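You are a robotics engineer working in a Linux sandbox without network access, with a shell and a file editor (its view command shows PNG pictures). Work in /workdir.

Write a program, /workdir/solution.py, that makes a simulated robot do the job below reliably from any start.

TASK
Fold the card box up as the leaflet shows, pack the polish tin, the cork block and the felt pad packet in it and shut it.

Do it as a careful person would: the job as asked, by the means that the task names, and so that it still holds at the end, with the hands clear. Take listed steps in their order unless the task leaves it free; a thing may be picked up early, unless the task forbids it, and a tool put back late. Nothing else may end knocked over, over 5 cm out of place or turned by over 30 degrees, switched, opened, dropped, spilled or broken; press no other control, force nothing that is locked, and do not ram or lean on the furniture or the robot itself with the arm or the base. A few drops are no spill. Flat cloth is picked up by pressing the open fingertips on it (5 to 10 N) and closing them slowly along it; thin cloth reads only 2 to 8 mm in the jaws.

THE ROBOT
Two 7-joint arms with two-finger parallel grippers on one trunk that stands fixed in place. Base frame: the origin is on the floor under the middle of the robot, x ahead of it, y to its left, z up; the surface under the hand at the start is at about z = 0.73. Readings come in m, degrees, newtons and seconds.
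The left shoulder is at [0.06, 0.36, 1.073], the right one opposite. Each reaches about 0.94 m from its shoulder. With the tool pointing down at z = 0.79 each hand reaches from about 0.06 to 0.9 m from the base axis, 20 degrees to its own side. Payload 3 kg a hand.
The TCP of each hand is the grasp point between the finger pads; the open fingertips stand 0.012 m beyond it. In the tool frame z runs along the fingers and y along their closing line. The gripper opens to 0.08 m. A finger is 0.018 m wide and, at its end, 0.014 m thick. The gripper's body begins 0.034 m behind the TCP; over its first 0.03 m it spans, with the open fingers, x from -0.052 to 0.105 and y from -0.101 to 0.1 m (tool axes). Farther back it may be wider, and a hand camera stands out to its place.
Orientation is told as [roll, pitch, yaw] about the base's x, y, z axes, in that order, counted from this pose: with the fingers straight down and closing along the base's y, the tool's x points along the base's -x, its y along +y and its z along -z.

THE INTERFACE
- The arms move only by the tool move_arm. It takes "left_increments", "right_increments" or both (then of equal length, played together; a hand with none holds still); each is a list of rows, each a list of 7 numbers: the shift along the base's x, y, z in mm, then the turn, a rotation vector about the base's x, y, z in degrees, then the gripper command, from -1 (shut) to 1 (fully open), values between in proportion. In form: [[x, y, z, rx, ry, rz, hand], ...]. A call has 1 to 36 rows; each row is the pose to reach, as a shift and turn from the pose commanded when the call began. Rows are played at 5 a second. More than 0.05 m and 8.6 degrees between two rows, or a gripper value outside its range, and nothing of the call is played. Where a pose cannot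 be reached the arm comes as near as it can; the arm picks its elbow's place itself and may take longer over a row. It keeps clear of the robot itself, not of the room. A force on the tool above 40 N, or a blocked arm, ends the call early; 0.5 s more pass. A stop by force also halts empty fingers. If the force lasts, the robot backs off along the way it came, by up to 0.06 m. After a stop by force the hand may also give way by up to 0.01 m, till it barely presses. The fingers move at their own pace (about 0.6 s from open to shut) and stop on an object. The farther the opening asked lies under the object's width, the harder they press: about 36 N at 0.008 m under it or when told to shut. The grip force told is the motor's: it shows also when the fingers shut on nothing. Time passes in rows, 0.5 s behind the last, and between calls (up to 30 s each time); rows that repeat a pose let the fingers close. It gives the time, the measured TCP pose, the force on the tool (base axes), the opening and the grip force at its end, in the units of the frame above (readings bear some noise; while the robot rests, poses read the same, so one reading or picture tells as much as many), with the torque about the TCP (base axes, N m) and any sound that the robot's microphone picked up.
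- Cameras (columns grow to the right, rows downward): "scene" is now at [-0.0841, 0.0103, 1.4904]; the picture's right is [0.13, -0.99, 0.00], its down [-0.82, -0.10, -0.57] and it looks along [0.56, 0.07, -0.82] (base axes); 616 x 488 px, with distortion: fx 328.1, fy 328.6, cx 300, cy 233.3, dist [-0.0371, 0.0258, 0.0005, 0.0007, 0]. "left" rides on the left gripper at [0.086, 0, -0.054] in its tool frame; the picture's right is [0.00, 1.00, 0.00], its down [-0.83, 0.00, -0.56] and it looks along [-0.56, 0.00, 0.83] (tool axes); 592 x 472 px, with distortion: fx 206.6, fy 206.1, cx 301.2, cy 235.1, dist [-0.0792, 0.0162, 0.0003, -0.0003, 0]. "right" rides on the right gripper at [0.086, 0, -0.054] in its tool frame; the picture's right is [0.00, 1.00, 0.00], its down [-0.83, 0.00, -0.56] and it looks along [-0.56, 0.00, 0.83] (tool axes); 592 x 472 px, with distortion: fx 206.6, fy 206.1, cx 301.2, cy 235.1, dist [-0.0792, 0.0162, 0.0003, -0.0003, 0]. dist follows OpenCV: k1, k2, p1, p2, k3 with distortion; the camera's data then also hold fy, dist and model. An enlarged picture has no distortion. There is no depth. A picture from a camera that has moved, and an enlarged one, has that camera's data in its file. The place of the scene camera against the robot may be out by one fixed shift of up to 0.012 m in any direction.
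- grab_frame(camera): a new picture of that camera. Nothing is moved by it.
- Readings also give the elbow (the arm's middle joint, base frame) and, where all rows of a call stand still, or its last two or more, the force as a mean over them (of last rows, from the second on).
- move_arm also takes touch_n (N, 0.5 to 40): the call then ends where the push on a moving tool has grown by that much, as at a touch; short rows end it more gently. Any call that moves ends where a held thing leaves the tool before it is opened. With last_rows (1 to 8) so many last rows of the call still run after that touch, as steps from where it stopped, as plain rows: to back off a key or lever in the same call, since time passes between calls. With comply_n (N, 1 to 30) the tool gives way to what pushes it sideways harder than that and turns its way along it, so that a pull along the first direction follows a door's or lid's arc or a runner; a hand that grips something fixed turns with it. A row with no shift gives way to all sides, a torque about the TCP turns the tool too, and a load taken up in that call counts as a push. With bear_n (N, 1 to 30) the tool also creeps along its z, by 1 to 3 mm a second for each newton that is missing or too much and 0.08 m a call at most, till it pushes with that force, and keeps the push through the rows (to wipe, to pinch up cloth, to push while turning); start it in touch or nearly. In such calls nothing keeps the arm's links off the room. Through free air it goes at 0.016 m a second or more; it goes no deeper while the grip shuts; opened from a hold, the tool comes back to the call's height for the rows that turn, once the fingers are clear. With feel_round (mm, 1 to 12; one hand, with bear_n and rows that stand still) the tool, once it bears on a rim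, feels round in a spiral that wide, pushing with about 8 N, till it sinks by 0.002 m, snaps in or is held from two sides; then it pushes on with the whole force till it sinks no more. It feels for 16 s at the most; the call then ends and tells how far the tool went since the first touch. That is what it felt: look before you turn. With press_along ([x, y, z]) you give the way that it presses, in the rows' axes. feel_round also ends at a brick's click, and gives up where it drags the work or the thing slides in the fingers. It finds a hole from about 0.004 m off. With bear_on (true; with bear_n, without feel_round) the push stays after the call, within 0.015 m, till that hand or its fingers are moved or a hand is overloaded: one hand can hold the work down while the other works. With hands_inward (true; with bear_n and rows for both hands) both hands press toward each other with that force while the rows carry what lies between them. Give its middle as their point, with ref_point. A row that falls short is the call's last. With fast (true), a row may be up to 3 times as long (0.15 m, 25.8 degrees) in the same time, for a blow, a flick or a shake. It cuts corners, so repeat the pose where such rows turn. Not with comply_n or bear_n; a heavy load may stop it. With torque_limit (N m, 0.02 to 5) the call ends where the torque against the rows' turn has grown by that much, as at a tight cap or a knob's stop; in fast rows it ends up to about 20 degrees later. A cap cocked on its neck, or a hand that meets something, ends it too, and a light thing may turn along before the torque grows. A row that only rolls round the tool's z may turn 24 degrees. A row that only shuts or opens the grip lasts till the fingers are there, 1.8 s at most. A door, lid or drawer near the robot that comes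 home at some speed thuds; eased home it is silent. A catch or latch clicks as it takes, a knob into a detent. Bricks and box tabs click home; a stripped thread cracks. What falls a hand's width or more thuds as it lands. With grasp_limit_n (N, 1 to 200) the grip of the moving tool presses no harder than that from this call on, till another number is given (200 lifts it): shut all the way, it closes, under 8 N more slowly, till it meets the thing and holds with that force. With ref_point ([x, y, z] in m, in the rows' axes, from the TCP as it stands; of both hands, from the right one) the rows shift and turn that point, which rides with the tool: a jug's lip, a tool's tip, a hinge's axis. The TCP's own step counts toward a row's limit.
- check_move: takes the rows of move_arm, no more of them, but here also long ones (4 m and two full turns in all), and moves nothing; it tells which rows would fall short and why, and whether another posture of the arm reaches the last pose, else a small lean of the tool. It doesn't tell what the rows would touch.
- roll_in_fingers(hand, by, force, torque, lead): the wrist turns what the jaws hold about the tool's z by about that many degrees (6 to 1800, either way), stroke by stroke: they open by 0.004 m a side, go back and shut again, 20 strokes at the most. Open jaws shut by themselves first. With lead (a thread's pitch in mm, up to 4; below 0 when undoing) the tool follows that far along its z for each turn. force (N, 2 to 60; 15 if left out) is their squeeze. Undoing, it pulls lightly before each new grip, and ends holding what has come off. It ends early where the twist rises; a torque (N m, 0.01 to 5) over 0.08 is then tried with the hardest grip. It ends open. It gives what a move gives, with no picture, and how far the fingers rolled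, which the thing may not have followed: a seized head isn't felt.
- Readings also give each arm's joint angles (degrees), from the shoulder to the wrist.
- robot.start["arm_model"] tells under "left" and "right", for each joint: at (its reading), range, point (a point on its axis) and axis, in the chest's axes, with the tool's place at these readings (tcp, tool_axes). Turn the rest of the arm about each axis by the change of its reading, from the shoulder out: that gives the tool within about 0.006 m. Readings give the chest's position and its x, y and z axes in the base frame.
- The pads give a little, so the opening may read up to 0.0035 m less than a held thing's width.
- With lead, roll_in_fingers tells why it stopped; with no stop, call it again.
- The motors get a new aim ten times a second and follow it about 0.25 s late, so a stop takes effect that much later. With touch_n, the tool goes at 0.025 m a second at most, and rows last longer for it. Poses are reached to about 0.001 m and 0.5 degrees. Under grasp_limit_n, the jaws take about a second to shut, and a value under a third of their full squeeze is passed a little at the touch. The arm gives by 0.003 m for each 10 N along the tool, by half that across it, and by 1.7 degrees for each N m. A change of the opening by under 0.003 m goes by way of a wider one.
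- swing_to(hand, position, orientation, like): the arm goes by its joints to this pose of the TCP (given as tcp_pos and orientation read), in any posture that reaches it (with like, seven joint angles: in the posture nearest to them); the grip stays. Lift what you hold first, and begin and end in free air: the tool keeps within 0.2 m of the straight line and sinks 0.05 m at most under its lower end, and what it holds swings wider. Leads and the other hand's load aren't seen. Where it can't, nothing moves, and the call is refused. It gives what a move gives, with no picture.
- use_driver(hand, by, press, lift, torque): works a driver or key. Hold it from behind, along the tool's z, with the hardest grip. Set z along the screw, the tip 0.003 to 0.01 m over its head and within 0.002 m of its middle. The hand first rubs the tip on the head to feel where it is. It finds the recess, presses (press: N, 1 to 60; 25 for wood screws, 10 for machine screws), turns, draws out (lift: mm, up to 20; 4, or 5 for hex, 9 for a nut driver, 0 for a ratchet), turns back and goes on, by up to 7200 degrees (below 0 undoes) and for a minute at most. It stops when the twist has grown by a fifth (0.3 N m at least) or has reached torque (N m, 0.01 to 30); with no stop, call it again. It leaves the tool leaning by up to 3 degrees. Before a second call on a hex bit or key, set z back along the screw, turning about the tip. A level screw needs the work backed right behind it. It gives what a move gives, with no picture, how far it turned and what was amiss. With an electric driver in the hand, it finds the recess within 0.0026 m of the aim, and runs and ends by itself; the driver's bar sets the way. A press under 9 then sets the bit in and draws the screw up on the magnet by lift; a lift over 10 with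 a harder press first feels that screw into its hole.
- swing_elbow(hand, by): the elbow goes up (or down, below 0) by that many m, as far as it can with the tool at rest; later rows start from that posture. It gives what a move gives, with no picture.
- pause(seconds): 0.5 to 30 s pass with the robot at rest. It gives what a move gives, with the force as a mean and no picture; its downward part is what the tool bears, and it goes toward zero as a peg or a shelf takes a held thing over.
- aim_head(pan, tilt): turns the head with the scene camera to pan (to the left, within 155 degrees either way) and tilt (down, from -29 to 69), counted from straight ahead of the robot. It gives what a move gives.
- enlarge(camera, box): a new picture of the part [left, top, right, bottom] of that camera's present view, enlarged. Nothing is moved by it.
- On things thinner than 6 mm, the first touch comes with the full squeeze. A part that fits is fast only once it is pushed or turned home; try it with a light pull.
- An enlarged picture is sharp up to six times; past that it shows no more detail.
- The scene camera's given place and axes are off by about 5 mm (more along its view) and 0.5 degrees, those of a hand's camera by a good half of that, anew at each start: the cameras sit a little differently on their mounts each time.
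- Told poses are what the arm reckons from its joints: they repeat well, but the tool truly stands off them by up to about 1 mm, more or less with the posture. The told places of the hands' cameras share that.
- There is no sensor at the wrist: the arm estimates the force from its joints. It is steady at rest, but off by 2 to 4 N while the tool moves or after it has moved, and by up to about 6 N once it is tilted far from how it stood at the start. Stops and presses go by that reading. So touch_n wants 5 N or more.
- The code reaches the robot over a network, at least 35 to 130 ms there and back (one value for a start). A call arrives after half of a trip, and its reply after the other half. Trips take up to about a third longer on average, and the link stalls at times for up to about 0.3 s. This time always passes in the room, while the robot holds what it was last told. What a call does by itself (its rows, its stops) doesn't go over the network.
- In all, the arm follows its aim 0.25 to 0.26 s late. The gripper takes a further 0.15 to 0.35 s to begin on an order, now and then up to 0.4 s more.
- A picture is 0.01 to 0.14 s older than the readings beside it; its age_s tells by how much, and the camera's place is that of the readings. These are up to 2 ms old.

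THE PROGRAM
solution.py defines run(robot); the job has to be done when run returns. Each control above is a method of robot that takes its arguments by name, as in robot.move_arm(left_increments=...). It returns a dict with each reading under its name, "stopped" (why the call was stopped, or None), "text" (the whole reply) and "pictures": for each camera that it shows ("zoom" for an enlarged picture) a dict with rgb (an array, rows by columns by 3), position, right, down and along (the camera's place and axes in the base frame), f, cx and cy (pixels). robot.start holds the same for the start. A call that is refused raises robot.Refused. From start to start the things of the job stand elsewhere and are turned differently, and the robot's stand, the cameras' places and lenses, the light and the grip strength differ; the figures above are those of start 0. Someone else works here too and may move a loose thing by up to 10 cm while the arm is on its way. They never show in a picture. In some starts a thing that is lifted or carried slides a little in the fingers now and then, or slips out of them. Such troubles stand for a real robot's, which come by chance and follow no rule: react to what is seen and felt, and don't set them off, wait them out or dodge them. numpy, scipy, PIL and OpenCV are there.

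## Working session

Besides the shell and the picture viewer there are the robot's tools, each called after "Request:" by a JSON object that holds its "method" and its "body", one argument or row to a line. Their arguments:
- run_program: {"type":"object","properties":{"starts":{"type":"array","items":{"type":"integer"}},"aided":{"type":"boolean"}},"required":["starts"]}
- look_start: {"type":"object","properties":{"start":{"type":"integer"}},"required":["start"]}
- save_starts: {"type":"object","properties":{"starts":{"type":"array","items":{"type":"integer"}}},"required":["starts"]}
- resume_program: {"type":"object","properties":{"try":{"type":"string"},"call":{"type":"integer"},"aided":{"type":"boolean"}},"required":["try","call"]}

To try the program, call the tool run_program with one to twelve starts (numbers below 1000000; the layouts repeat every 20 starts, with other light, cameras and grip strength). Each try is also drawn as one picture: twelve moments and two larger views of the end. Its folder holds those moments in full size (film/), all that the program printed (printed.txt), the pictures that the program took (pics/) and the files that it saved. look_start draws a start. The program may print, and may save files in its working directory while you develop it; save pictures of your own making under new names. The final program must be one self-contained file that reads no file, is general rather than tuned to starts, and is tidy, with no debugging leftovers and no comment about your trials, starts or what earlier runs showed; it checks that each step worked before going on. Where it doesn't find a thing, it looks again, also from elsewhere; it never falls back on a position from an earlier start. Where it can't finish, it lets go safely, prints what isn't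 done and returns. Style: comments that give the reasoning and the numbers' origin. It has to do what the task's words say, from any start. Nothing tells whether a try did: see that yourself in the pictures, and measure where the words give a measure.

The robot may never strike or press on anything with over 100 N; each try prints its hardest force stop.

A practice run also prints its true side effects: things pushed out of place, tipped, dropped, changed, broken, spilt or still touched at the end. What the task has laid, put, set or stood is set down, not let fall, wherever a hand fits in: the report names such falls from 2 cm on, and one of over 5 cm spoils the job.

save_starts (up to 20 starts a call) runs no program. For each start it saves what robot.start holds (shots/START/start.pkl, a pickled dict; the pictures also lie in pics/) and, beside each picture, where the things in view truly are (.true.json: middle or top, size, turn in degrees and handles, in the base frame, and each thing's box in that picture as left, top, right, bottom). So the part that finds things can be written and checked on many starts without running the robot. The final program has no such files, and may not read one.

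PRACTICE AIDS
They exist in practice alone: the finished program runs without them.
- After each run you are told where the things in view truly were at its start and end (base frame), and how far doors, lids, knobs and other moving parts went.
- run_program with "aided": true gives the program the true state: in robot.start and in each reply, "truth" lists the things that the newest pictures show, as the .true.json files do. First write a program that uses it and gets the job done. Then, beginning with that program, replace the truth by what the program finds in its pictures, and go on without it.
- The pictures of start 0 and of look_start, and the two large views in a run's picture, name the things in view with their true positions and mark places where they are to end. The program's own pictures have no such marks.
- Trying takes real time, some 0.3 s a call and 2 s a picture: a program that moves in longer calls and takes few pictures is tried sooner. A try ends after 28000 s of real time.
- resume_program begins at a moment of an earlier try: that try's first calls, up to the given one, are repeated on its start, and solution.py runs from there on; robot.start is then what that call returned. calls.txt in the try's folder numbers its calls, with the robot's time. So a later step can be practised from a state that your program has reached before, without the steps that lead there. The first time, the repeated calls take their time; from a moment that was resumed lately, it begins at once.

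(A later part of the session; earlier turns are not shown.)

```bash
cd /workdir; cat dev/lib.py dev/st.py dev/fw.py dev/e6.py
```

```text
import numpy as np, cv2, pickle, time
from scipy.spatial.transform import Rotation as Rot, Slerp
R0=np.diag([-1.,1,-1])
def rpy(r,p,y): return Rot.from_euler('xyz',[r,p,y],degrees=True).as_matrix()@R0
def rv(v): return Rot.from_rotvec(np.asarray(v,float),degrees=True).as_matrix()
def unit(v): v=np.asarray(v,float); return v/np.linalg.norm(v)
np.set_printoptions(precision=1,suppress=True,linewidth=200)
from scipy.spatial import cKDTree
def _box(x0,x1,y0,y1,z0,z1,d=6):
    g=np.stack(np.meshgrid(*[np.linspace(a,b,max(2,int((b-a)/d)+1)) for a,b in((x0,x1),(y0,y1),(z0,z1))],indexing='ij'),-1)
    m=np.ones(g.shape[:3],bool); m[1:-1,1:-1,1:-1]=False
    return g[m]
_palm=_box(-31,31,-102,102,-112,-36,8); _palm[:,0]*=np.interp(_palm[:,2],[-112,-60,-36],[1,.9,.7])
_cam=_box(-16,16,-16,16,-16,16)@rv([0,34,0])+[88,0,-68]
_wr=np.array([[47*np.cos(a),47*np.sin(a),z] for a in np.linspace(0,6.28,30) for z in range(-300,-110,10)])
_BODY=np.vstack([_palm,_cam,_box(30,80,-6,6,-105,-75),_box(-52,-30,-16,16,-86,-44),_wr])
_up=_box(-10.5,10.5,0,26,-36,-6,5); _up[:,1]*=np.interp(_up[:,2],[-36,-24,-6],[1,1,14/26])
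_FING=np.vstack([_box(-9,9,0,14,-6,12.3,5),_up])
def hand_pts(p,R,g):
    f=_FING+[0,(g+1)*20,0]
    return np.vstack([f,f*[1,-1,1],_BODY])@R.T+p
MODEL={'left': {'at': [11.45, 7.24, 5.88, 114.87, -0.86, 57.95, 17.73], 'range': [[-164.0, 164.0], [-99.0, 99.0], [-164.0, 164.0], [6.0, 174.0], [-164.0, 164.0], [-33.0, 179.0], [-209.0, 119.0]], 'point': [[0.06, 0.36, 0.0], [0.06, 0.36, 0.0], [0.099, 0.3521, 0.3135], [0.1771, 0.3276, 0.3031], [0.5291, 0.2163, 0.1692], [0.5291, 0.2163, 0.1692], [0.6129, 0.1895, 0.0621]], 'axis': [[0.0, 0.0, -1.0], [0.1985, 0.9801, 0.0], [-0.1235, 0.025, -0.992], [0.2971, 0.9548, -0.0129], [-0.8071, 0.2583, 0.531], [0.3047, 0.9524, -0.0002], [0.0004, 0.0001, 1.0]], 'slides': [False, False, False, False, False, False, False], 'tcp': [0.6129, 0.1895, -0.0379], 'tool_axes': [[-1.0, 0.0003, 0.0004], [0.0003, 1.0, -0.0001], [-0.0004, -0.0001, -1.0]]}, 'right': {'at': [0.01, -0.4, -0.51, 123.38, -0.04, 57.06, -0.5], 'range': [[-164.0, 164.0], [-99.0, 99.0], [-164.0, 164.0], [6.0, 174.0], [-164.0, 164.0], [-33.0, 179.0], [-209.0, 119.0]], 'point': [[0.06, -0.36, 0.0], [0.06, -0.36, 0.0], [0.0578, -0.36, 0.316], [0.1403, -0.3607, 0.3166], [0.5073, -0.3639, 0.1768], [0.5073, -0.3639, 0.1768], [0.5952, -0.3647, 0.0697]], 'axis': [[0.0, 0.0, 1.0], [-0.0002, 1.0, 0.0], [-0.007, 0.0, 1.0], [0.0087, 1.0, 0.0001], [0.8389, -0.0072, -0.5442], [0.0083, 1.0, -0.0005], [-0.0007, -0.0005, -1.0]], 'slides': [False, False, False, False, False, False, False], 'tcp': [0.5952, -0.3647, -0.0303], 'tool_axes': [[-1.0, -0.0005, 0.0007], [-0.0005, 1.0, -0.0005], [-0.0007, -0.0005, -1.0]]}}
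class Bot:
    def __init__(s,robot):
        s.r=robot; s.last=robot.start; s.cmd={}; s.g={}; s.n=0; s.model=robot.start.get('arm_model',MODEL)
        for h in ('left','right'):
            s.sync(h); s.g[h]=np.clip(s.last[h+'_grip_width']/0.04-1,-1,1)
    def meas(s,h): return np.array(s.last[h+'_tcp_pos'])*1000, rpy(*s.last[h+'_orientation'])
    def sync(s,h): s.cmd[h]=s.meas(h)
    def F(s,h): return np.array(s.last[h+'_ft_force'])
    def go(s,left=None,right=None,step=30,turn=7,**kw):
        """lists of (p,R,opening mm or None)"""
        W={h:w for h,w in (('left',left),('right',right)) if w}
        n=max(len(w) for w in W.values()); rows={h:[] for h in W}
        cur={h:(s.cmd[h][0],s.cmd[h][1],s.g[h]) for h in W}
        for i in range(n):
            k=1; nx={}
            for h,w in W.items():
                t=w[min(i,len(w)-1)]
                g=cur[h][2] if len(t)<3 or t[2] is None else t[2]/40-1
                nx[h]=(np.asarray(t[0],float),t[1],g)
                a=np.degrees(Rot.from_matrix(t[1]@cur[h][1].T).magnitude())
                k=max(k,int(np.ceil(np.linalg.norm(nx[h][0]-cur[h][0])/step-1e-6)),int(np.ceil(a/turn-1e-6)))
            for h in W:
                d=Rot.from_matrix(nx[h][1]@cur[h][1].T).as_rotvec(degrees=True)
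                for j in range(1,k+1):
                    f=j/k
                    rows[h].append((cur[h][0]+(nx[h][0]-cur[h][0])*f,rv(d*f)@cur[h][1],nx[h][2]))
            cur=nx
        N=len(next(iter(rows.values())))
        dm=999; zm=999
        for i in list(range(0,N,2))+[N-1]:
            P=[hand_pts(*(rows[h][i] if h in W else (*s.meas(h),s.g[h]))) for h in ('left','right')]
            dm=min(dm,cKDTree(P[0]).query(P[1],distance_upper_bound=30)[0].min()); zm=min(zm,min(q[2*len(_FING):,2].min() for q in P)-730)
        if dm<12 or zm<6: print('CLEAR hands %.0f table %.0f (call %d)'%(dm,zm,s.n+1))
        if dm<4 and not getattr(s,'dry',0): raise RuntimeError('hands collide')
        for a in range(0,N,36):
            args={}
            for h in W:
                p0,Q0=s.cmd[h]
                args[h+'_increments']=[[*map(float,p-p0),*map(float,Rot.from_matrix(Q@Q0.T).as_rotvec(degrees=True)),float(g)] for p,Q,g in rows[h][a:a+36]]
            s.last=s.r.move_arm(**args,**kw); s.n+=1
            for h in W:
                p,Q,g=rows[h][a:a+36][-1]; s.cmd[h]=(p,Q); s.g[h]=g
            if s.last['stopped'] or 'bear_n' in kw or 'comply_n' in kw:
                for h in W: s.sync(h)
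            if s.last['stopped']:
                if 'touch_n' not in kw: s.st('STOP '+s.last['stopped'][:130]); raise RuntimeError('stop')
                return False
            ex=[l for l in s.last['text'].split('\n') if 'out of reach' in l]
            if ex: print(ex,s.last['left_joint angles'],s.last['right_joint angles']); raise RuntimeError('short')
        return True
    def ik(s,h,p,R,q3):
        m=s.model[h]; at,P0,A0=np.array(m['at']),np.array(m['point'])*1000,np.array(m['axis'])
        p=p-[0,0,1073]; d=p-P0[0]; sg=1 if h=='left' else -1; head=-sg*np.degrees(np.arctan2(d[1],d[0])); yaw=sg*np.degrees(np.arctan2(-R[0,1],R[1,1]))
        q=np.array([head-q3,30,q3,110,0,40,yaw+head]); free=[0,1,3,4,5,6]
        for it in range(40):
            Q,t,P,A=np.eye(3),np.zeros(3),[],[]
            for i in range(7):
                P.append(Q@P0[i]+t); A.append(Q@A0[i]); T=rv(A[i]*(q[i]-at[i])); Q=T@Q; t=T@(t-P[i])+P[i]
            tcp=Q@m['tcp']*1000+t
            e=np.r_[(p-tcp)/1000,Rot.from_matrix(R@(Q@np.array(m['tool_axes']).T).T).as_rotvec()]
            J=np.vstack([np.cross(A,tcp-P).T/1000,np.array(A).T])[:,free]
            dq=np.linalg.solve(J.T@J+1e-4*np.eye(6),J.T@e); q[free]+=np.degrees(dq)*min(1,.3/(abs(dq).max()+1e-9))
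            if abs(dq).max()<1e-3: break
        return q
    def swing(s,h,p,R,q3=0):
        q=s.ik(h,np.asarray(p,float),R,q3); t=s.last['clock']
        s.last=s.r.swing_to(hand=h,position=[float(x) for x in np.asarray(p)/1000],orientation=[float(x) for x in Rot.from_matrix(R@R0).as_euler('xyz',degrees=True)],like=[float(x) for x in q]); s.n+=1
        s.sync(h)
        if abs(q-s.last[h+'_joint angles']).max()>15: print(' swing',h,'%.1fs'%(s.last['clock']-t),q.round(),np.round(s.last[h+'_joint angles']),s.cmd[h][0]-p,s.last['stopped'])
    def st(s,tag=''):
        a=angles(s.last.get('truth')).split(); p=getattr(s,'_pa',[]); s._pa=a
        print('#%d'%s.n,tag,'L%d,%d,%d'%tuple(s.F('left').round()),'R%d,%d,%d'%tuple(s.F('right').round()),*[x for x in a if x not in p],s.snd())
    def snd(s): return ' '.join(l for l in s.last['text'].split('\n') if 'sound' in l or 'click' in l or 'heard' in l)
    def zoom(s,name,P,half,cam='scene'):
        if not hasattr(s,'sc'):
            s.sc=s.r.start['pictures'].get('scene')
            if s.sc is None: s.sc=s.r.grab_frame(camera='scene')['pictures']['scene']; s.n+=1
        c=s.sc
        d=np.asarray(P)/1000-c['position']; z=d@c['along']
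        x=d@c['right']/z*c['f']+c['cx']; y=d@c['down']/z*c['f']+c['cy']; w=half/1000/z*c['f']
        H,Wd=c['rgb'].shape[:2]
        r=s.r.enlarge(camera=cam,box=[int(max(0,x-w)),int(max(0,y-w*.79)),int(min(Wd,x+w)),int(min(H,y+w*.79))]); s.n+=1
        p=r['pictures']['zoom']; cv2.imwrite(name+'.png',p['rgb'][...,::-1]); pickle.dump(p,open(name+'.pkl','wb'))
        s.truth=r.get('truth')
        return r
    def grab(s,name,cam):
        r=s.r.grab_frame(camera=cam); s.n+=1
        p=r['pictures'][cam]; cv2.imwrite(name+'.png',p['rgb'][...,::-1])
        s.truth=r.get('truth')
        return r
SHORT={'right side':'Rs','left side':'Ls','right front ear':'Rfe','left front ear':'Lfe','right back ear':'Rbe','left back ear':'Lbe','front wall':'fw','wall top':'wt','inner wall':'iw','back wall':'bw','lid':'lid','right lid wing':'Rw','left lid wing':'Lw','lid flap':'fl'}
def angles(tr):
    if not tr: return 'no truth'
    T={t['name']:t for t in tr}; o=''
    if 'card box' in T: b=T['card box']; o+='box %d,%d,%d y%d t%d '%(*[round(1000*x) for x in b['centre']],b['yaw'],b['tilt'])
    return o+' '.join('%s=%.0f'%(v,T['card box '+k]['now']) for k,v in SHORT.items() if 'card box '+k in T and abs(T['card box '+k]['now'])>0.5)
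class Frame:
    def __init__(s,c,yaw):
        s.c=np.array([c[0],c[1],730.]); s.R=rv([0,0,yaw]); s.yaw=yaw
    def p(s,u,v,z): return s.c+s.R@np.array([u,v,z],float)
    def inv(s,P): return s.R.T@(np.asarray(P)-s.c)
def true_frame(tr):
    T={t['name']:t for t in tr}; b=T['card box']; c=np.array(b['centre'])*1000; yaw=b['yaw']
    for k in ('card box lid flap','card box lid','card box inner wall'):
        if k in T:
            d=np.array(T[k]['pivot'])*1000-c
            if np.hypot(*d[:2])>130:
                if k.endswith('wall'): d=-d
                y=np.degrees(np.arctan2(-d[0],d[1])); yaw=yaw+np.clip((y-yaw+180)%360-180,-.5,.5); break
    return Frame(c,yaw)
def tip(R,P,x=0,y=0,z=12.3): return P-R@np.array([x,y,z])
def lean(f,yaw,lu,lv):
    """hand turned by yaw, its top leaning by lu toward +u and lv toward +v"""
    return f.R@rv([0,lu,0])@rv([-lv,0,0])@rpy(0,0,yaw)
CORN=np.array([[x,y,12.3] for x in(-9,9) for y in(-14,14)])
def low(R,P,d=None):
    """TCP place that puts the shut tips' lowest part at P; along d the foremost of the low corners counts"""
    c=CORN@R.T; lo=c[c[:,2]<c[:,2].min()+1.5]; m=lo.mean(0); m[2]=c[:,2].min()
    if d is not None: m=m+d*((lo@d).max()-m@d)
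    return P-m
def G(b,h,W,**k): return b.go(**{h:W},**k)
def hold(b,f,h,R,u,v,N=27,top=70,pre=np.zeros(3)):
    F0=b.F(h); p=low(R,f.p(u,v,3-N/2.6))
    G(b,h,[(low(R,f.p(u,v,top)),R,0),(low(R,f.p(u,v,9)),R,0)])
    for i in range(3):
        G(b,h,[(p,R,0)],step=3); e=pre+[0,0,N]-b.F(h)
        if np.abs(e).max()<2.5: break
        p=p-e/[3.3,3.3,2.6]
    b.st('hold')
def unhold(b,h,up=80):
    p,R=b.cmd[h]; G(b,h,[(p+[0,0,15],R,0),(p+[0,0,up],R,0)])
def place(b):
    b.go(right=[([330,-420,1100],R0,0)],left=[([480,400,1100],R0,0)])
    for i in range(3):
        f=true_frame(b.last['truth']); d=np.array([520,0,730])-f.c
        if np.linalg.norm(d)<8: break
        p=f.p(0,60,0)
        b.go(left=[(p+[0,0,60],R0,0),(p+[0,0,22],R0,0)])
        b.go(left=[(p+[0,0,12],R0,0),(p+d+[0,0,12],R0,0),(p+d+[0,0,30],R0,0)],step=6); b.st('drag')
    b.go(left=[([480,400,1100],R0,0)],right=[([250,-300,1150],R0,0)])
    b.grab('a00','scene'); print([t['name'][9:] for t in b.truth]); b.last['truth']=b.truth
def now(b,n): return {t['name']:t.get('now') for t in b.last['truth']}.get('card box '+n,0)
def wait(b,t): b.last=b.r.pause(seconds=t); b.n+=1
class Crease:
    def __init__(s,b,h,R,o,d,al,L):
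        s.b,s.h,s.R,s.o,s.d,s.al,s.L=b,h,R,o,d,al,L
    def at(s,x,z,v): return (low(s.R,s.o-s.d*x+s.al*v+[0,0,z],s.d),s.R,0)
    def x(s): return (s.at(0,0,0)[0]-s.b.meas(s.h)[0])@s.d
    def edge(s,a,dr,dz,v):
        a=np.radians(a); return s.at(s.L*np.cos(a)+1.5*np.sin(a)-dr,s.L*np.sin(a)-dz,v)
    def face(s,a,r,v,off=0):
        a=np.radians(a); return s.at(r*np.cos(a)+(1.5-off)*np.sin(a),1.5+r*np.sin(a)-(1.5-off)*np.cos(a),v)
    def lift(s,v,N=10,path=None):
        b,h,L=s.b,s.h,s.L; Z=.5
        G(b,h,[s.at(L+8,60,v),s.at(L+8,8,v)]); G(b,h,[s.at(L+8,Z,v),s.at(L+4,Z,v)],step=3); x=L-5
        for i in range(4):
            G(b,h,[s.at(x,Z,v)],step=3); F=-b.F(h)@s.d
            if F>N-1.5: break
            x-=min(4,(N-F)/2)
        e=s.x()-L; b.st('edge %.1f F %.1f pen %.1f z %.1f'%(e,F,s.x()-x,b.meas(h)[0][2]-s.at(0,0,0)[0][2])); pen=s.x()-x; s.o=s.o-s.d*(e+.2*F); pen+=.2*F
        G(b,h,[s.edge(a,pen+k,0,v) for a,k in((8,1),(16,2),(23,3),(30,3))],step=15); b.st('lift'); G(b,h,[b.cmd[h]]*5)
        G(b,h,[s.at(L+8,L*.45,v),s.at(L+8,6,v),s.at(L+8,Z,v)]); b.st('rel')
        G(b,h,[s.at(L+2,Z,v),s.at(L-3,Z,v),s.at(L-pen,Z,v),s.at(L-pen,Z,v)]+(path(pen) if path else [s.edge(a,pen*k,dz,v) for a,k,dz in((10,1,2),(18,1,4),(26,1,5),(34,.9,6),(43,.7,6),(52,.6,6))]),step=12); b.st('top')
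    def over(s,v,r,peak,N=None,back=True):
        b,h,L=s.b,s.h,s.L
        G(b,h,[s.at(L+3,3,v)]+[s.edge(a,3,9+max(0,a-40)/20,v) for a in(18,30,40,50,60,70,80)]+[s.face(a,r,v,2) for a in list(range(90,peak,10))+[peak]],step=10); b.st('peak')
        if N:
            for i in range(4):
                F=b.F(h)[2]
                if F>N-2: break
                G(b,h,[(b.cmd[h][0]+[0,0,-min(8,(N-F)/1.2)]+s.d*1.5,s.R,0)],step=3); b.st('  more')
        wait(b,4); b.st('held')
        G(b,h,[s.face(a,r,v,-3) for a in(140,120,100,80)]+[s.at(25,r,v),s.at(25,90,v)],step=15); b.st('rel')
def side(b,s):
    f=true_frame(b.last['truth']); print(f.c,f.yaw)
    H,Pn='left','right'
    RH=lean(f,0,0,16); c=Crease(b,Pn,lean(f,90,0,-22),f.p(s*86.5,0,0),f.R@[-s,0,0],f.R@[0,1,0],48.5)
    b.go(**{H:[(low(RH,f.p(-s*15,72,90)),RH,0)],Pn:[c.at(56,100,-100)]})
    hold(b,f,H,RH,-s*15,72,top=60,pre=c.d*4)
    G(b,Pn,[c.at(56,90,0)]); c.lift(-16)
    G(b,Pn,[c.at(56,25,-16),c.at(56,5,-62)])
    c.over(-62,38,155,N=25)
    G(b,Pn,[c.at(25,100,-110)]); unhold(b,H); b.st('done')
def corner(R,P,n):
    """TCP so that the shut tips' foremost corner along n lies at P (height: lowest corner)"""
    c=CORN@R.T; k=c@n; w=np.exp((k-k.max())/1.5); m=w@c/w.sum(); m=m+n*(k.max()-m@n); m[2]=c[:,2].min()
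    return P-m
def ear(b,f,Pn,s,e,RP,peak=150):
    def at(a,r=40,z=25,off=0):
        a=np.radians(a); t=np.array([-s*np.sin(a),e*np.cos(a),0]); n=np.array([-s*np.cos(a),-e*np.sin(a),0])
        return (corner(RP,f.p(*(np.array([s*86.5,e*88.3,z])+r*t-(1.5+off)*n)),f.R@n),RP,0)
    G(b,Pn,[at(-65,z=80),at(-65)])
    G(b,Pn,[at(a) for a in list(range(-50,peak,10))+[peak]]); b.st('ear peak'); wait(b,4)
    G(b,Pn,[at(a,off=2) for a in range(peak,55,-20)]+[at(55,off=2),at(55,z=80)]); b.st('  rel')
def front_ears(b):
    f=true_frame(b.last['truth']); print(f.c,f.yaw)
    hold(b,f,'left',lean(f,0,0,14),0,75,N=20)
    for s in (1,-1): ear(b,f,'right',s,-1,lean(f,90,0,-18))
def front(b):
    f=true_frame(b.last['truth']); print(f.c,f.yaw)
    H,h='left','right'; RH=lean(f,0,0,16); d=f.R@[0,1,0]
    c=Crease(b,h,lean(f,0,0,0),f.p(0,-91.6,0),d,f.R@[1,0,0],101)
    G(b,h,[c.at(120,100,0)])
    hold(b,f,H,RH,45,60,top=60,pre=d*3)
    def cp(a,r,lam,U=0):
        R=lean(f,0,0,-lam); a=np.radians(a); P=c.o+c.al*U-d*r*np.cos(a)+[0,0,r*np.sin(a)]
        k=CORN@R.T; k=k[np.argsort(k@d)[2:]].mean(0); return (P-k,R,0)
    c.lift(0,N=9,path=lambda pen:[c.edge(8,pen+1,3,0),cp(16,90,7),cp(26,87,14),cp(38,83,22,-10),cp(50,80,30,-20),cp(65,78,30,-28),cp(80,78,30,-28),cp(92,78,30,-28)])
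    wait(b,3); b.st('held')
    G(b,h,[cp(70,80,30,-28),cp(45,85,30,-28),cp(30,115,30,-28)],step=20); b.st('rel')
    if now(b,'front wall')>15: roll(b,f,H,h)
def roll(b,f,H,h,U=-28):
    def pose(w,z,lam,g):
        """inner finger's pad edge at (w,z)"""
        R=lean(f,0,0,-lam); l=np.radians(lam); e=np.array([0,np.cos(l),np.sin(l)]); a=np.array([0,np.sin(l),-np.cos(l)])
        return (f.p(*(np.array([U,-91.6+w,z])-e*g/2-a*12.3)),R,g)
    def C(be,r):
        be=np.radians(be); return np.array([0,49.6])+6.8*np.array([np.sin(be/2),np.cos(be/2)])+r*np.array([np.sin(be),np.cos(be)])+1.5*np.array([-np.cos(be),np.sin(be)])
    g=42
    G(b,h,[pose(-105,55,30,g)]*3); b.st('in')
    G(b,h,[pose(-60,60,30,g),pose(-35,72,30,g),pose(-12,78,30,g)],step=12); b.st('90')
    G(b,h,[pose(5,78,30,g),pose(20,74,30,g),pose(31,66,30,g)],step=6); b.st('b70')
    G(b,h,[pose(35,56,30,g)],step=6); b.st('b90')
    G(b,h,[pose(38,44,20,g)],step=6); b.st('b110')
    G(b,h,[pose(40,34,10,g)],step=6); b.st('b125')
    unhold(b,H); G(b,H,[(b.cmd[H][0]+[0,120,50],b.cmd[H][1],0)]); b.st('unheld')
    G(b,h,[pose(40.5,27,0,g)],step=6); b.st('b130')
    p,R,_=pose(40.5,27,0,g)
    for gg,dz in ((32,3),(22,7),(14,9),(0,9)):
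        G(b,h,[(p+[0,0,-dz]-f.R@[0,(g-max(gg,10))/2,0],R,gg)]*5); b.st('g%d %.1f'%(gg,b.last[h+'_grip_width']*1000))
    wait(b,3); b.st('held')
    p=b.cmd[h][0]; G(b,h,[(p,R,40)]*4+[(p+[0,-100,150],R,40)]); b.st('open')
    b.zoom('z1',f.p(0,-40,20),150)
def run(robot):
    b=Bot(robot); b.sync('left'); b.g={'left':-1,'right':-1}
    unhold(b,'left'); front(b)
def run(robot):
    b=Bot(robot); b.g={'left':-1,'right':42/40-1}; f=true_frame(b.last['truth']); h='right'; U=-28; g=42
    def pose(w,z,lam,g):
        R=lean(f,0,0,-lam); l=np.radians(lam); e=np.array([0,np.cos(l),np.sin(l)]); a=np.array([0,np.sin(l),-np.cos(l)])
        return (f.p(*(np.array([U,-91.6+w,z])-e*g/2-a*12.3)),R,g)
    def rep(t): b.st('%s w=%.1f gf=%.0f'%(t,b.last[h+'_grip_width']*1000,b.last[h+'_grasp_force']))
    G(b,h,[pose(40.5,25,0,g),pose(40.5,6,0,g)],step=6); rep('down')
    LAM=-18
    q=pose(30,5,-8,30); G(b,h,[q]*4); rep('g30')
    q=pose(20,4.5,LAM,26); G(b,h,[q]*4); rep('g26')
    q=pose(12,4.5,LAM,18)
    for i in range(5):
        G(b,h,[(q[0],q[1],0)]*3); rep('shut')
        if i==0: print(b.last['text'])
    q=pose(8.3,6,0,9.8); G(b,h,[(q[0],q[1],0)]*3); rep('upright')
    p,R=b.cmd[h]; G(b,h,[(p,R,24)]*6); rep('open')
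    G(b,h,[(p+[0,0,60],R,24)]); f=true_frame(b.last['truth'])
    G(b,h,[(low(R,f.p(0,-88,60)),R,0)]*4+[(low(R,f.p(0,-88,54)),R,0)]); G(b,h,[(low(R,f.p(0,-88,43)),R,0)],step=3); rep('press'); wait(b,3)
    G(b,h,[(low(R,f.p(0,-88,70)),R,0),(p+[0,-100,150],R,0)]); rep('up')
```

```bash
cd /workdir; cat dev/bk.py dev/cl.py dev/e7.py; cat dev/mk.sh dev/mont.py
```

```text
def back_ears(b):
    f=true_frame(b.last['truth']); print(f.c,f.yaw)
    R=lean(f,0,0,-12); h='right'
    G(b,h,[(low(R,f.p(0,-99,80)),R,0),(low(R,f.p(0,-99,54)),R,0)]); G(b,h,[(low(R,f.p(0,-99,40)),R,0)],step=3); b.st('hold')
    RP=lean(f,-90,0,18); G(b,'left',[(f.p(80,170,130),RP,0)])
    for s in (1,-1): ear(b,f,'left',s,1,RP)
    G(b,'left',[(f.p(0,200,150),RP,0)])
    unhold(b,h); G(b,h,[(f.p(-100,-330,250),R0,0)])
def tray(f,a,dz=0,g=0):
    Q=f.R@rv([-a,0,0])@f.R.T; o=f.p(0,91.6,1.5)
    return (o+Q@(f.p(0,-88.2,34)-o)+[0,0,dz],Q@lean(f,0,0,0),g)
def elbow(b,h):
    q=b.last[h+'_joint angles']; t=b.last['clock']
    b.last=b.r.swing_elbow(hand=h,by=0.2); b.n+=1; print('  elbow',np.round(q),np.round(b.last[h+'_joint angles']),'%.1fs'%(b.last['clock']-t),b.last['stopped'],b.meas(h)[0]-b.cmd[h][0])
def lid_frame(b):
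    T={t['name']:t for t in b.last['truth']}; l=T['card box lid']; y=np.degrees(np.arctan2(l['axis'][1],l['axis'][0]))
    return Frame(np.array(l['pivot'])*1000-rv([0,0,y])@[0,139.6,0],y)
def lay(b):
    f=lid_frame(b); h='left'; a0=now(b,'back wall')+now(b,'lid'); print(a0)
    p,R,_=tray(f,a0)
    G(b,h,[(f.p(0,250,260),lean(f,0,0,30),60)]); elbow(b,h)
    G(b,h,[(p-R[:,2]*70,R,60),(p,R,60)]); G(b,h,[(p,R,0)]*6); b.st('grip %.1f'%(b.last[h+'_grip_width']*1000))
    G(b,h,[tray(f,a,0) for a in np.linspace(a0,0,10)]); b.st('down')
    p,R,_=tray(f,0); G(b,h,[(p,R,40)]*6); G(b,h,[(p+[0,0,80],R,40),(p+[0,0,250],R,40),(f.p(0,330,300),R,40)]); b.st('rel'); elbow(b,h)
def rear(b):
    f=true_frame(b.last['truth']); h='left'; b.f=f
    p,R,_=tray(f,0)
    G(b,h,[(p+[0,0,90],R,40),(p,R,40)]); G(b,h,[(p,R,0)]*6); b.st('grip %.1f'%(b.last[h+'_grip_width']*1000))
    for A in ((5,10,15,20),(25,30,35,40),(45,50,55,60)):
        G(b,h,[tray(f,a,-1) for a in A]); elbow(b,h); b.st(A[-1])
    G(b,h,[tray(f,a,-1) for a in (65,70,75,80,85,90,93)]); b.st('90'); wait(b,4); print(b.last['left_joint angles'])
    G(b,h,[tray(f,a,0) for a in range(85,49,-5)]); b.st('50')
    p,R,_=tray(f,50); G(b,h,[(p,R,50)]*6); G(b,h,[(p-R[:,2]*60,R,50)]); b.st('rel')
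    G(b,h,[(f.p(0,300,200),lean(f,-90,0,20),0)]); elbow(b,h)
def wings(b,f,pw=150,pf=160):
    H,h='right','left'; RH=lean(f,90,0,-10)
    G(b,H,[(f.p(0,-100,300),RH,0)]); G(b,h,[(f.p(130,330,150),lean(f,-90,0,22),0)]); G(b,H,[(f.p(0,170,270),RH,0)])
    for s in (1,-1):
        f=lid_frame(b); c=Crease(b,h,lean(f,-90,0,22),f.p(s*82,255,0),f.R@[-s,0,0],f.R@[0,1,0],40)
        G(b,h,[c.at(50,90,20)])
        hold(b,f,H,RH,0,172,top=20,pre=c.d*4)
        c.lift(0); G(b,h,[c.at(48,20,0),c.at(48,4,0)]); c.over(0,30,pw)
        G(b,h,[c.at(25,90,30)])
    f=lid_frame(b); c=Crease(b,h,lean(f,-90,0,0),f.p(0,312.5,0),f.R@[0,-1,0],f.R@[1,0,0],39.5)
    G(b,h,[c.at(50,90,0)]); hold(b,f,H,RH,0,160,top=20,pre=c.d*3)
    c.lift(0); G(b,h,[c.at(48,20,0),c.at(48,4,0)]); c.over(0,28,pf)
    G(b,h,[c.at(50,120,0)]); unhold(b,H,270); G(b,H,[(f.p(-100,-330,280),RH,0)]); b.st('done')
def run(robot):
    b=Bot(robot); b.g={'left':-1,'right':-1}
    rear(b); wings(b,b.f,pw=156,pf=170); lay(b)
Q3={'hf':15,'bw':-25,'ld':25,'w1':-20,'w-1':-20,'fl':-20,'sh':-20}
def side_pt(f,lam,v,z,s,u=0):
    """left hand, leaning lam outward: its finger's inner side, s from the tip, at (v,z)"""
    R=lean(f,-90,0,lam); return (f.p(u,v,z)-R@[-9,0,12.3-s],R,0)
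def chain(al,be,ga,r,off=1.5):
    p=np.array([91.6,1.5]); a=0
    for L,d in ((48,al),(173,be),(999,ga)):
        a+=np.radians(d); t=np.array([np.cos(a),np.sin(a)]); p=p+min(r,L)*t; r-=L
        if r<=0: break
    return p+off*np.array([t[1],-t[0]])
def hold_front(b,f,lam,v,N=20):
    R=lean(f,90,0,-lam); h='right'
    b.swing(h,low(R,f.p(0,-110,130)),R,Q3['hf'])
    G(b,h,[(low(R,f.p(0,v,70)),R,0),(low(R,f.p(0,v,56)),R,0)]); G(b,h,[(low(R,f.p(0,v,53-N/2.2)),R,0)],step=3); bear(b,h,N,np.zeros(3))
    b.st('holdfront')
def back_wall(b):
    f=true_frame(b.last['truth']); h='left'; hold_front(b,f,0,-88)
    b.swing(h,*side_pt(f,30,365,110,0)[:2],Q3['bw'])
    p,R=b.cmd['right']; G(b,'right',[(p+f.R@[0,-12,0],R,0)],step=3); b.st('tip')
    G(b,h,[side_pt(f,30,365,34,0),side_pt(f,30,327,34,0)],step=15); G(b,'right',[(p,R,0)],step=3); b.st('under')
    def pol(th,r,lam=40): return side_pt(f,lam,91.6+r*np.cos(np.radians(th)),r*np.sin(np.radians(th)),0)
    t=[pol(15,236,36),pol(25,232),pol(35,228),pol(50,224),pol(60,223),pol(70,223),pol(80,223),pol(90,223),pol(97,222),pol(103,221)]
    for k in ((0,4),(4,7),(7,8),(8,10)):
        G(b,h,t[k[0]:k[1]],step=20); b.st('t%d'%k[1])
    G(b,h,t[-2:0:-1]); p,R=b.cmd[h]; G(b,h,[(p+f.R@[0,60,0],R,0)]); b.st('back'); print(b.last['left_joint angles'])
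    unhold(b,'right',60)
def lid_frame(b):
    T={t['name']:t for t in b.last['truth']}; l=T['card box lid']; y=np.degrees(np.arctan2(l['axis'][1],l['axis'][0]))
    return Frame(np.array(l['pivot'])*1000-rv([0,0,y])@[0,139.6,0],y)
def lid_pt(f,a0,b0,k,r=50):
    """point of the lid while the box rocks back by k"""
    if k<=a0: return chain(a0-k,b0,0,48+r,-1.5)
    a=np.radians(b0-(k-a0)); return np.array([139.6+r*np.cos(a),3+r*np.sin(a)])
def lid_down(b):
    f=true_frame(b.last['truth']); h='right'; a0,b0=25,0
    def w(k,up=0):
        R=lean(f,90,0,-12-max(0,a0+b0-k-20)/2); v,z=lid_pt(f,a0,b0,k); c=CORN@R.T; n=f.R@rv([a0+b0-k,0,0])@[0,0,1]; m=c[np.argsort(c@n)[:2]].mean(0)
        return (f.p(0,v,z+up)-m,R,0)
    b.swing(h,f.p(0,60,170),w(-15)[1],Q3['ld']); G(b,h,[w(-15)]); G(b,h,[w(k) for k in np.linspace(0,a0+b0,8)],step=12); b.st('down')
    R=b.cmd[h][1]; p=b.cmd[h][0]-[0,0,10]
    G(b,h,[(p,R,0)],step=3); b.st('press'); return [w(k) for k in np.linspace(a0+b0,-10,8)]
def bear(b,h,N,pre):
    p,R=b.cmd[h]
    for i in range(3):
        e=pre+[0,0,N]-b.F(h)
        if np.abs(e).max()<2.5: break
        p=p-e/[3.3,3.3,2.6]; G(b,h,[(p,R,0)],step=3)
def wings(b,pw=172,pf=155):
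    H,h='right','left'; back=lid_down(b)
    for s in (1,-1):
        f=lid_frame(b); bear(b,H,25,f.R@[-s*4,0,0]); b.st('hold'); f=lid_frame(b)
        c=Crease(b,h,lean(f,-90,0,28),f.p(s*82,278,0),f.R@[-s,0,0],f.R@[0,1,0],40)
        b.swing(h,*c.at(50,100,30)[:2],Q3['w%d'%s])
        c.lift(0); G(b,h,[c.at(48,20,0),c.at(48,4,0)]); c.over(0,30,pw)
        G(b,h,[c.at(25,90,30)])
    f=lid_frame(b); bear(b,H,25,f.R@[0,-3,0]); f=lid_frame(b); c=Crease(b,h,lean(f,-90,0,0),f.p(0,312.5,0),f.R@[0,-1,0],f.R@[1,0,0],39.5)
    b.swing(h,*c.at(50,100,25)[:2],Q3['fl'])
    c.lift(25,N=8); G(b,h,[c.at(48,20,25),c.at(48,3,25)])
    def fp(a,r,lam):
        a=np.radians(a); return side_pt(f,lam,312.5+r*np.cos(a),1.5+r*np.sin(a),0,25)
    G(b,h,[c.at(42,3,25)]+[c.edge(a,3,9,25) for a in(18,30,40)]+[fp(a,r,l) for a,r,l in((45,30,5),(60,30,12),(75,30,20),(90,30,25),(105,30,25),(120,30,25),(135,30,25),(pf-5,30,25))],step=10); b.st('flap'); wait(b,4)
    G(b,h,[fp(a,31,25) for a in(130,110,90,70)]); b.st('rel')
    G(b,h,[(f.p(0,400,150),c.R,0)]); G(b,H,back+[(f.p(0,0,170),back[-1][1],0),(f.p(0,-150,170),back[-1][1],0)],step=15); b.st('done'); print(b.last['left_joint angles'],b.last['right_joint angles'])
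def shut(b,A=90):
    f=true_frame(b.last['truth']); h='left'; a0,b0=22,0; hold_front(b,f,38,-88)
    def ab(th):
        al=min(A,a0+(th-a0-b0)*.83); return al,th-al
    def e(th): return side_pt(f,36,*chain(*ab(th),0,221,1.5),26)
    def t(th,r,lam=40):
        R=lean(f,-90,0,lam); n=f.R@rv([th,0,0])@[0,0,1]; return (f.p(0,*chain(*ab(th),0,48+r))-R@[0,0,12.3]-n*9*abs(R[:,0]@n),R,0)
    p,R,_=e(13); b.swing(h,p+f.R@[0,45,60],R,Q3['sh']); G(b,h,[(p+f.R@[0,25,0],R,0),(p,R,0)])
    G(b,h,[e(20),e(30),e(40),e(50)]+[t(th,152,36) for th in range(60,121,10)],step=20); b.st('120')
    for th in (130,136,145,153,158,162,166,170):
        G(b,h,[t(th-4,np.interp(th-4,[120,150],[152,140]),36),t(th,np.interp(th,[120,150],[152,140]),36)],step=10); b.st(th)
        if th in(130,162): b.zoom('c%d'%th,f.p(0,0,50),150)
    p,R=b.cmd['right']; G(b,'right',[(p+f.R@[0,-3,10],R,0),(p+f.R@[0,-20,18],R,0),(p+f.R@[0,-80,50],R,0)],step=10); b.st('free')
    for th in (174,177,180,182):
        G(b,h,[t(th,140,36)],step=5); b.st(th)
    b.zoom('c180',f.p(0,0,50),150)
    wait(b,4); b.st('held'); p,R=b.cmd[h]; G(b,h,[(p+[0,0,20],R,0)],step=3); b.st('up'); G(b,h,[(p+f.R@[0,100,150],R,0)]); wait(b,3); b.zoom('cend',f.p(0,0,50),150); b.last['truth']=b.truth; b.st('end')
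def run(robot):
    b=Bot(robot); b.g={'left':-1,'right':-1}
    try: wings(b); shut(b)
    except RuntimeError as e: print(e)
def run(robot):
    b=Bot(robot); b.g={'left':-1,'right':-1}; f=Frame((523,2),2); h='left'
    def t(th,r=140,lam=36):
        R=lean(f,-90,0,lam); n=f.R@rv([th,0,0])@[0,0,1]; return (f.p(0,*chain(90,th-90,0,48+r))-R@[0,0,12.3]-n*9*abs(R[:,0]@n),R,0)
    R=lean(f,90,0,-38)
    def c(v,z): return (f.p(0,v,z)-R@[-9,0,12.3],R,0)
    G(b,'right',[c(-74,68),c(-105,80),c(-105,88)],step=10); b.st('off')
    G(b,h,[t(157),t(160)],step=8); b.st(160)
    G(b,'right',[c(-88,88),c(-73,88)],step=5); b.st('tuck')
    b.go(left=[t(163),t(166),t(169)],right=[c(-74,80),c(-75,72),c(-76,66)],step=5); b.st(169)
    G(b,'right',[c(-85,68),c(-150,100)],step=10); b.st('free')
    for th in (173,176,178,180,182,184):
        G(b,h,[t(th)],step=5); b.st(th)
        if b.F(h)[2]>15: break
    b.zoom('c180',f.p(0,0,50),150); print(b.last['text'][-300:])
    wait(b,5); b.st('held'); p,R=b.cmd[h]; G(b,h,[(p+[0,0,20],R,0)],step=3); b.st('up'); G(b,h,[(p+f.R@[0,100,150],R,0)]); wait(b,3); b.zoom('cend',f.p(0,0,50),150); b.last['truth']=b.truth; b.st('end')
#!/bin/bash
cd /workdir; cat dev/lib.py "$@" > solution.py; python3 -m py_compile solution.py
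import sys,cv2,glob,numpy as np,os
# usage: mont.py rundir|last cols scale names...
d=sys.argv[1]
if d=='last': d=sorted(glob.glob('/workdir/runs/*'))[-1]
elif not os.path.isdir(d): d=glob.glob('/workdir/runs/'+d+'_*')[0]
cols=int(sys.argv[2]); sc=float(sys.argv[3]); fs=[]
for n in sys.argv[4:]: fs+=sorted(glob.glob(d+'/'+n+'.png'))
ims=[]
for f in fs:
    im=cv2.resize(cv2.imread(f),(int(616*sc),int(488*sc)),interpolation=cv2.INTER_AREA)
    cv2.putText(im,os.path.basename(f)[:-4],(4,14),0,0.5,(0,255,255),1); ims.append(im)
while len(ims)%cols: ims.append(ims[0]*0)
cv2.imwrite('/workdir/tmp/m.png',np.vstack([np.hstack(ims[i:i+cols]) for i in range(0,len(ims),cols)]))
```

```bash
cd /workdir; cat dev/kin.py dev/caps.py dev/sim.py tmp/s1.py
```

```text
import pickle,numpy as np,sys
sys.path.insert(0,'/workdir/dev')
from lib import *
st=pickle.load(open('/workdir/shots/18/start.pkl','rb'))
class Arm:
    def __init__(s,h):
        m=st['arm_model'][h]; s.at=np.array(m['at']); s.P=np.array(m['point'])*1000+[0,0,1073]; s.A=np.array(m['axis']); s.tcp=np.array(m['tcp'])*1000+[0,0,1073]; s.R=np.array(m['tool_axes']).T; s.rng=np.array(m['range'])
    def fk(s,q):
        R=np.eye(3); t=np.zeros(3); Ps=[];As=[]
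        for i in range(7):
            p=R@s.P[i]+t; a=R@s.A[i]; Q=rv(a*(q[i]-s.at[i])); Ps.append(p); As.append(a)
            R=Q@R; t=Q@(t-p)+p
        return R@s.tcp+t,R@s.R,np.array(Ps),np.array(As)
    def step(s,q,p,R,n=30,bias=None,k=0):
        q=q.copy()
        for i in range(n):
            t,Q,P,A=s.fk(q); e=np.r_[(p-t)/1000,Rot.from_matrix(R@Q.T).as_rotvec()]
            J=np.vstack([np.cross(A,t-P).T/1000,A.T]); Ji=J.T@np.linalg.inv(J@J.T+1e-5*np.eye(6))
            dq=Ji@e
            if bias is not None: dq+=k*(np.eye(7)-Ji@J)@bias(q)
            q=np.clip(q+np.degrees(dq)*min(1,.3/max(1e-9,abs(dq).max())),s.rng[:,0],s.rng[:,1])
            if abs(dq).max()<1e-4: break
        t,Q,P,A=s.fk(q); return q,np.linalg.norm(t-p),P
if __name__=='__main__':
    f=Frame((523,2),2); a=Arm('left')
    def tray(f,a):
        Q=f.R@rv([-a,0,0])@f.R.T; o=f.p(0,91.6,1.5); return o+Q@(f.p(0,-88.2,34)-o),Q@lean(f,0,0,0)
    def lean(f,yaw,lu,lv): return f.R@rv([0,lu,0])@rv([-lv,0,0])@rpy(0,0,yaw)
    for name,bias,k in (('minnorm',None,0),('q3->0',lambda q:np.radians(np.array([0,0,-q[2],0,0,0,0])),.3)):
      for cx in (400,523,580):
        f=Frame((cx,2),2); q=a.at.copy(); print(name,cx)
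        for an in range(0,91,5):
            q,e,P=a.step(q,*tray(f,an),bias=bias,k=k)
            if an in(0,45,65,90): print(an,q.round(),round(e),'elbow',P[3].round(),'wrist',P[4].round())
import sys; sys.path.insert(0,'/workdir/dev')
from kin import *
def seg(a,b,r,n=5): return [(*(a+(b-a)*t),r) for t in np.linspace(0,1,n)]
def spheres(arm,q):
    t,R,P,A=arm.fk(q); up=-A[2]; fo=-A[4]
    if fo@(P[4]-P[3])<0: fo=-fo
    S=seg(P[1]-60*A[1],P[1]+60*A[1],60,3)+seg(P[2]-220*up,P[2]-70*up,60,4)+seg(P[3]-60*A[3],P[3]+60*A[3],62,4)
    S+=seg(P[4]-310*fo,P[4]-210*fo,60,4)+seg(P[4]-200*fo+70*A[5],P[4]-50*fo+85*A[5],38,6)+seg(P[4]-10*A[5],P[4]+80*A[5],52,4)
    z=R[:,2]; S+=seg(P[6]-z*45,P[6]+z*70,46,5)
    S+=seg(t-z*72-R[:,1]*72,t-z*72+R[:,1]*72,37,6)+[(*(t+R@[88,0,-66]),24),(*(t+R@[55,0,-88]),18),(*(t+R@[-38,0,-65]),20)]
    return np.array(S)
def gap(a,b,n=None):
    d=np.linalg.norm(a[:,None,:3]-b[None,:,:3],axis=2)-a[:,None,3]-b[None,:,3]
    d[-9:,-9:]=999
    return d.min()
AL,AR=Arm('left'),Arm('right')
if __name__=='__main__':
    print(gap(spheres(AL,np.array([-81.7, 24.8, 77.1, 168.4, -18.2, 7.4, -75.1])),spheres(AR,np.array([68.6, 58.0, -21.9, 85.2, 46.0, 35.8, -71.0]))))
    for q in ([-75.8, 30.6, 64.8, 143.8, 22.4, 32.0, -120.7],[-56.5, 68.8, 77.6, 140.8, 23.2, 7.2, -21.8]):
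        s=spheres(AL,np.array(q)); print((s[:,1]+s[:,3]).round())
    t,R,P,A=AL.fk(AL.at); print(P,t,A)
# kinematic dry run: min-norm IK, capsules
import sys; sys.path.insert(0,'/workdir/dev'); sys.path.insert(0,'/workdir')
from caps import *
ARM={'left':AL,'right':AR}
class Robot:
    def __init__(s,f,floor=None):
        s.q={h:ARM[h].at.copy() for h in ARM}; s.f=f; s.t=0; s.log=[]; s.pose={h:ARM[h].fk(s.q[h])[:2] for h in ARM}; s.tag=''; s.start=s.reply(); s.start['arm_model']=st['arm_model']
    def reply(s):
        r={'clock':s.t,'stopped':None,'text':'','truth':[]}
        for h in ARM:
            p,R=s.pose[h]; r[h+'_tcp_pos']=list(p/1000); r[h+'_orientation']=list(Rot.from_matrix(R@R0).as_euler('xyz',degrees=True)); r[h+'_joint angles']=list(s.q[h].round(1))
            u,v,z=s.f.inv(p); top=53 if getattr(s,'wall',1) and -105<v<-75 and abs(u)<60 and z>35 else 3
            r[h+'_ft_force']=[0,0,max(0,top+14-z)*2.6]; r[h+'_grip_width']=0.009; r[h+'_grasp_force']=30
        return r
    def note(s,err):
        S={h:spheres(ARM[h],s.q[h]) for h in ARM}
        lim=min(min((s.q[h]-ARM[h].rng[:,0]).min(),(ARM[h].rng[:,1]-s.q[h]).min()) for h in ARM)
        s.log.append((s.tag,gap(S['left'],S['right']),(S['left'][:,1]+S['left'][:,3]).max(),lim,err,min(s.q[h][5] for h in ARM),max((S[h][:,0]+S[h][:,3]-(S[h][:,2]-730)*.51).max() for h in ARM)))
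    def move_arm(s,**k):
        W={h:k[h+'_increments'] for h in ARM if h+'_increments' in k}; P0=dict(s.pose); n=len(next(iter(W.values())))
        for i in range(n):
            e=0
            for h in W:
                r=W[h][i]; s.pose[h]=(P0[h][0]+r[:3],rv(r[3:6])@P0[h][1]); s.q[h],e1,_=ARM[h].step(s.q[h],*s.pose[h],n=4); e=max(e,e1)
            if i%2==0 or i==n-1: s.note(e)
        s.t+=n/5+.6; return s.reply()
    def swing_to(s,hand,position,orientation,like):
        q0=s.q[hand]; q1=np.array(like); s.pose[hand]=(np.array(position)*1000,rpy(*orientation))
        for t in np.linspace(0,1,6): s.q[hand]=q0+(q1-q0)*t; s.note(0)
        s.q[hand],e,_=ARM[hand].step(q1,*s.pose[hand]); s.note(e); s.t+=2.5; return s.reply()
    def pause(s,seconds): s.t+=seconds; return s.reply()
    def table(s):
        out={}
        for t,*x in s.log: out.setdefault(t,[]).append(x)
        return {t:(np.min(x,0)[0],np.max(x,0)[1],np.min(x,0)[2],np.max(x,0)[3],np.min(x,0)[4],np.max(x,0)[5]-s.f.c[0]) for t,x in out.items()}
import sys; sys.path.insert(0,'dev')
from sim import *
import solution as S, io, contextlib
S.Bot.dry=1; S.Bot.zoom=lambda s,*a,**k: setattr(s,'truth',[]); S.Bot.st=lambda s,t='':None; S.Crease.x=lambda s:s.L
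sw=S.Bot.swing
def swing(s,h,p,R,q3=0):
    s.r.tag='%d%s'%(len(set(l[0] for l in s.r.log)),h[0]); sw(s,h,p,R,q3)
S.Bot.swing=swing
S.now=lambda b,n:{'back wall':33,'lid':13}[n]
for cx,cy in eval(sys.argv[1]):
    f=S.Frame((cx,cy),0); S.true_frame=lambda t:f; S.lid_frame=lambda b:f
    if len(sys.argv)>2: S.Q3.update(eval(sys.argv[2]))
    r=Robot(f)
    with contextlib.redirect_stdout(io.StringIO()): S.run(r)
    print(cx,cy,'t',r.t,'(gap, ymax, lim, err, q6min, xmax)')
    for t,x in r.table().items(): print('  ',t,np.round(x))
```

```bash
cd /workdir; cat tmp/top2.py; python3 - <<'E'
import cv2,numpy as np
ims=[]
for s in (0,1,2,3,4,5):
    row=[cv2.resize(cv2.imread(f'shots/{s}/pics/000_{c}.png'),(400,318),interpolation=cv2.INTER_AREA) for c in ('scene','left','right')]
    ims.append(np.hstack(row))
cv2.imwrite('tmp/m.png',np.vstack(ims[:4]))
import json
print(json.dumps(json.load(open('shots/0/pics/000_scene.true.json')))[:3000])
E
```

```text
import pickle,numpy as np,cv2,json
ims=[]
for i in range(20):
    d=pickle.load(open(f'shots/{i}/start.pkl','rb'))
    xx,yy=np.meshgrid(np.arange(1.2,0.1,-0.004),np.arange(0.85,-0.75,-0.004),indexing='ij')
    P=np.stack([xx,yy,xx*0+0.73],-1); out=np.zeros(P.shape,np.uint8); best=np.full(xx.shape,9.)
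    for c in ('scene','left','right'):
        p=d['pictures'][c]; q=P-p['position']; z=q@p['along']; a=q@p['right']/z; b=q@p['down']/z
        r2=a*a+b*b; k=1+p['dist'][0]*r2+p['dist'][1]*r2*r2
        x=(a*k*p['f']+p['cx']).astype('f4'); y=(b*k*p['fy']+p['cy']).astype('f4')
        H,W=p['rgb'].shape[:2]
        m=(z>0)&(x>0)&(x<W-1)&(y>0)&(y<(H-1 if c=='scene' else 290))
        sc=np.full(xx.shape,5.) if c=='scene' else r2
        m&=sc<best; out[m]=cv2.remap(p['rgb'],x,y,cv2.INTER_LINEAR)[m]; best[m]=sc[m]
    for y in (0.6,0,-0.6): cv2.line(out,(int((0.85-y)/.004),0),(int((0.85-y)/.004),274),(255,0,0),1)
    cv2.putText(out,str(i),(5,20),0,0.7,(255,255,0),2); ims.append(out[...,::-1])
cv2.imwrite('tmp/m.png',np.vstack([np.hstack(ims[k:k+4]) for k in range(0,20,4)]))
{"time_s": 0.0, "things": [{"name": "card box", "centre": [0.466, -0.038, 0.731], "size": [0.173, 0.183, 0.003], "yaw": -1.0, "tilt": 0, "foot_top_z": [0.73, 0.733], "box": [307, 203, 376, 259]}, {"name": "polish tin", "centre": [0.607, -0.302, 0.74], "size": [0.054, 0.054, 0.02], "yaw": 137.0, "tilt": 0, "foot_top_z": [0.73, 0.75], "box": [423, 190, 442, 207]}, {"name": "card box inside", "top": [0.466, -0.036, 0.733], "size": [0.146, 0.146], "yaw": -1.0}, {"name": "cork block", "centre": [0.368, -0.333, 0.739], "size": [0.07, 0.044, 0.019], "yaw": 13.0, "tilt": 0, "foot_top_z": [0.73, 0.749], "box": [441, 255, 468, 283]}, {"name": "felt pad packet", "centre": [0.453, 0.5, 0.74], "size": [0.066, 0.046, 0.02], "yaw": 62.0, "tilt": 0, "foot_top_z": [0.73, 0.75], "box": [144, 201, 174, 225]}, {"name": "card box right lid wing", "centre": [0.57, 0.19, 0.731], "handles": [[0.583, 0.201, 0.731]], "moves": "turns", "axis": [-0.01, -1.0, 0.0], "pivot": [0.551, 0.187, 0.731], "now": 0.0, "shut_open": [90.0, 0.0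], "box": [245, 187, 296, 202]}, {"name": "card box right back ear", "centre": [0.578, 0.076, 0.731], "handles": [[0.574, 0.096, 0.731]], "moves": "turns", "axis": [1.0, -0.01, 0.0], "pivot": [0.578, 0.049, 0.731], "now": 0.0, "shut_open": [90.0, 0.0], "box": [297, 190, 317, 202]}, {"name": "leaflet", "centre": [0.818, 0.144, 0.863], "size": [0.42, 0.193, 0.265], "yaw": -107.0, "tilt": 0, "foot_top_z": [0.73, 0.995], "box": [229, 62, 371, 178]}, {"name": "card box lid", "centre": [0.469, 0.188, 0.731], "moves": "turns", "axis": [1.0, -0.01, 0.0], "pivot": [0.468, 0.101, 0.731], "now": 0.0, "shut_open": [90.0, 0.0], "box": [229, 196, 298, 248]}, {"name": "card box back wall", "centre": [0.468, 0.078, 0.731], "moves": "turns", "axis": [1.0, -0.01, 0.0], "pivot": [0.467, 0.053, 0.731], "now": -0.0, "shut_open": [90.0, 0.0], "box": [289, 201, 314, 251]}, {"name": "card box lid flap", "centre": [0.471, 0.294, 0.731], "handles": [[0.471, 0.306, 0.731]], "moves": "turns", "axis": [1.0, -0.01, 0.0], "pivot": [0.47, 0.274, 0.731], "now": 0.0, "shut_open": [90.0, 0.0], "box": [216, 198, 241, 239]}, {"name": "card box right front ear", "centre": [0.575, -0.157, 0.731], "handles": [[0.57, -0.18, 0.731]], "moves": "turns", "axis": [-1.0, 0.01, 0.0], "pivot": [0.576, -0.128, 0.731], "now": -0.0, "shut_open": [90.0, 0.0], "box": [374, 197, 394, 210]}, {"name": "card box right side", "centre": [0.577, -0.04, 0.731], "moves": "turns", "axis": [-0.01, -1.0, 0.0], "pivot": [0.552, -0.039, 0.731], "now": 0.0, "shut_open": [90.0, 0.0], "box": [315, 191, 375, 209]}, {"name": "card box inner wall", "centre": [0.464, -0.208, 0.731], "handles": [[0.463, -0.224, 0.731]], "moves": "turns", "axis": [-1.0, 0.01, 0.0], "pivot": [0.464, -0.184, 0.731], "now": 0.0, "shut_open": [90.0, 0.0], "box": [394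, 211, 414, 261]}, {"name": "card box wall top", "centre": [0.464, -0.181, 0.731], "moves": "turns", "axis": [-1.0, 0.01, 0.0], "pivot": [0.464, -0.178, 0.731], "now": -0.0, "shut_o
```

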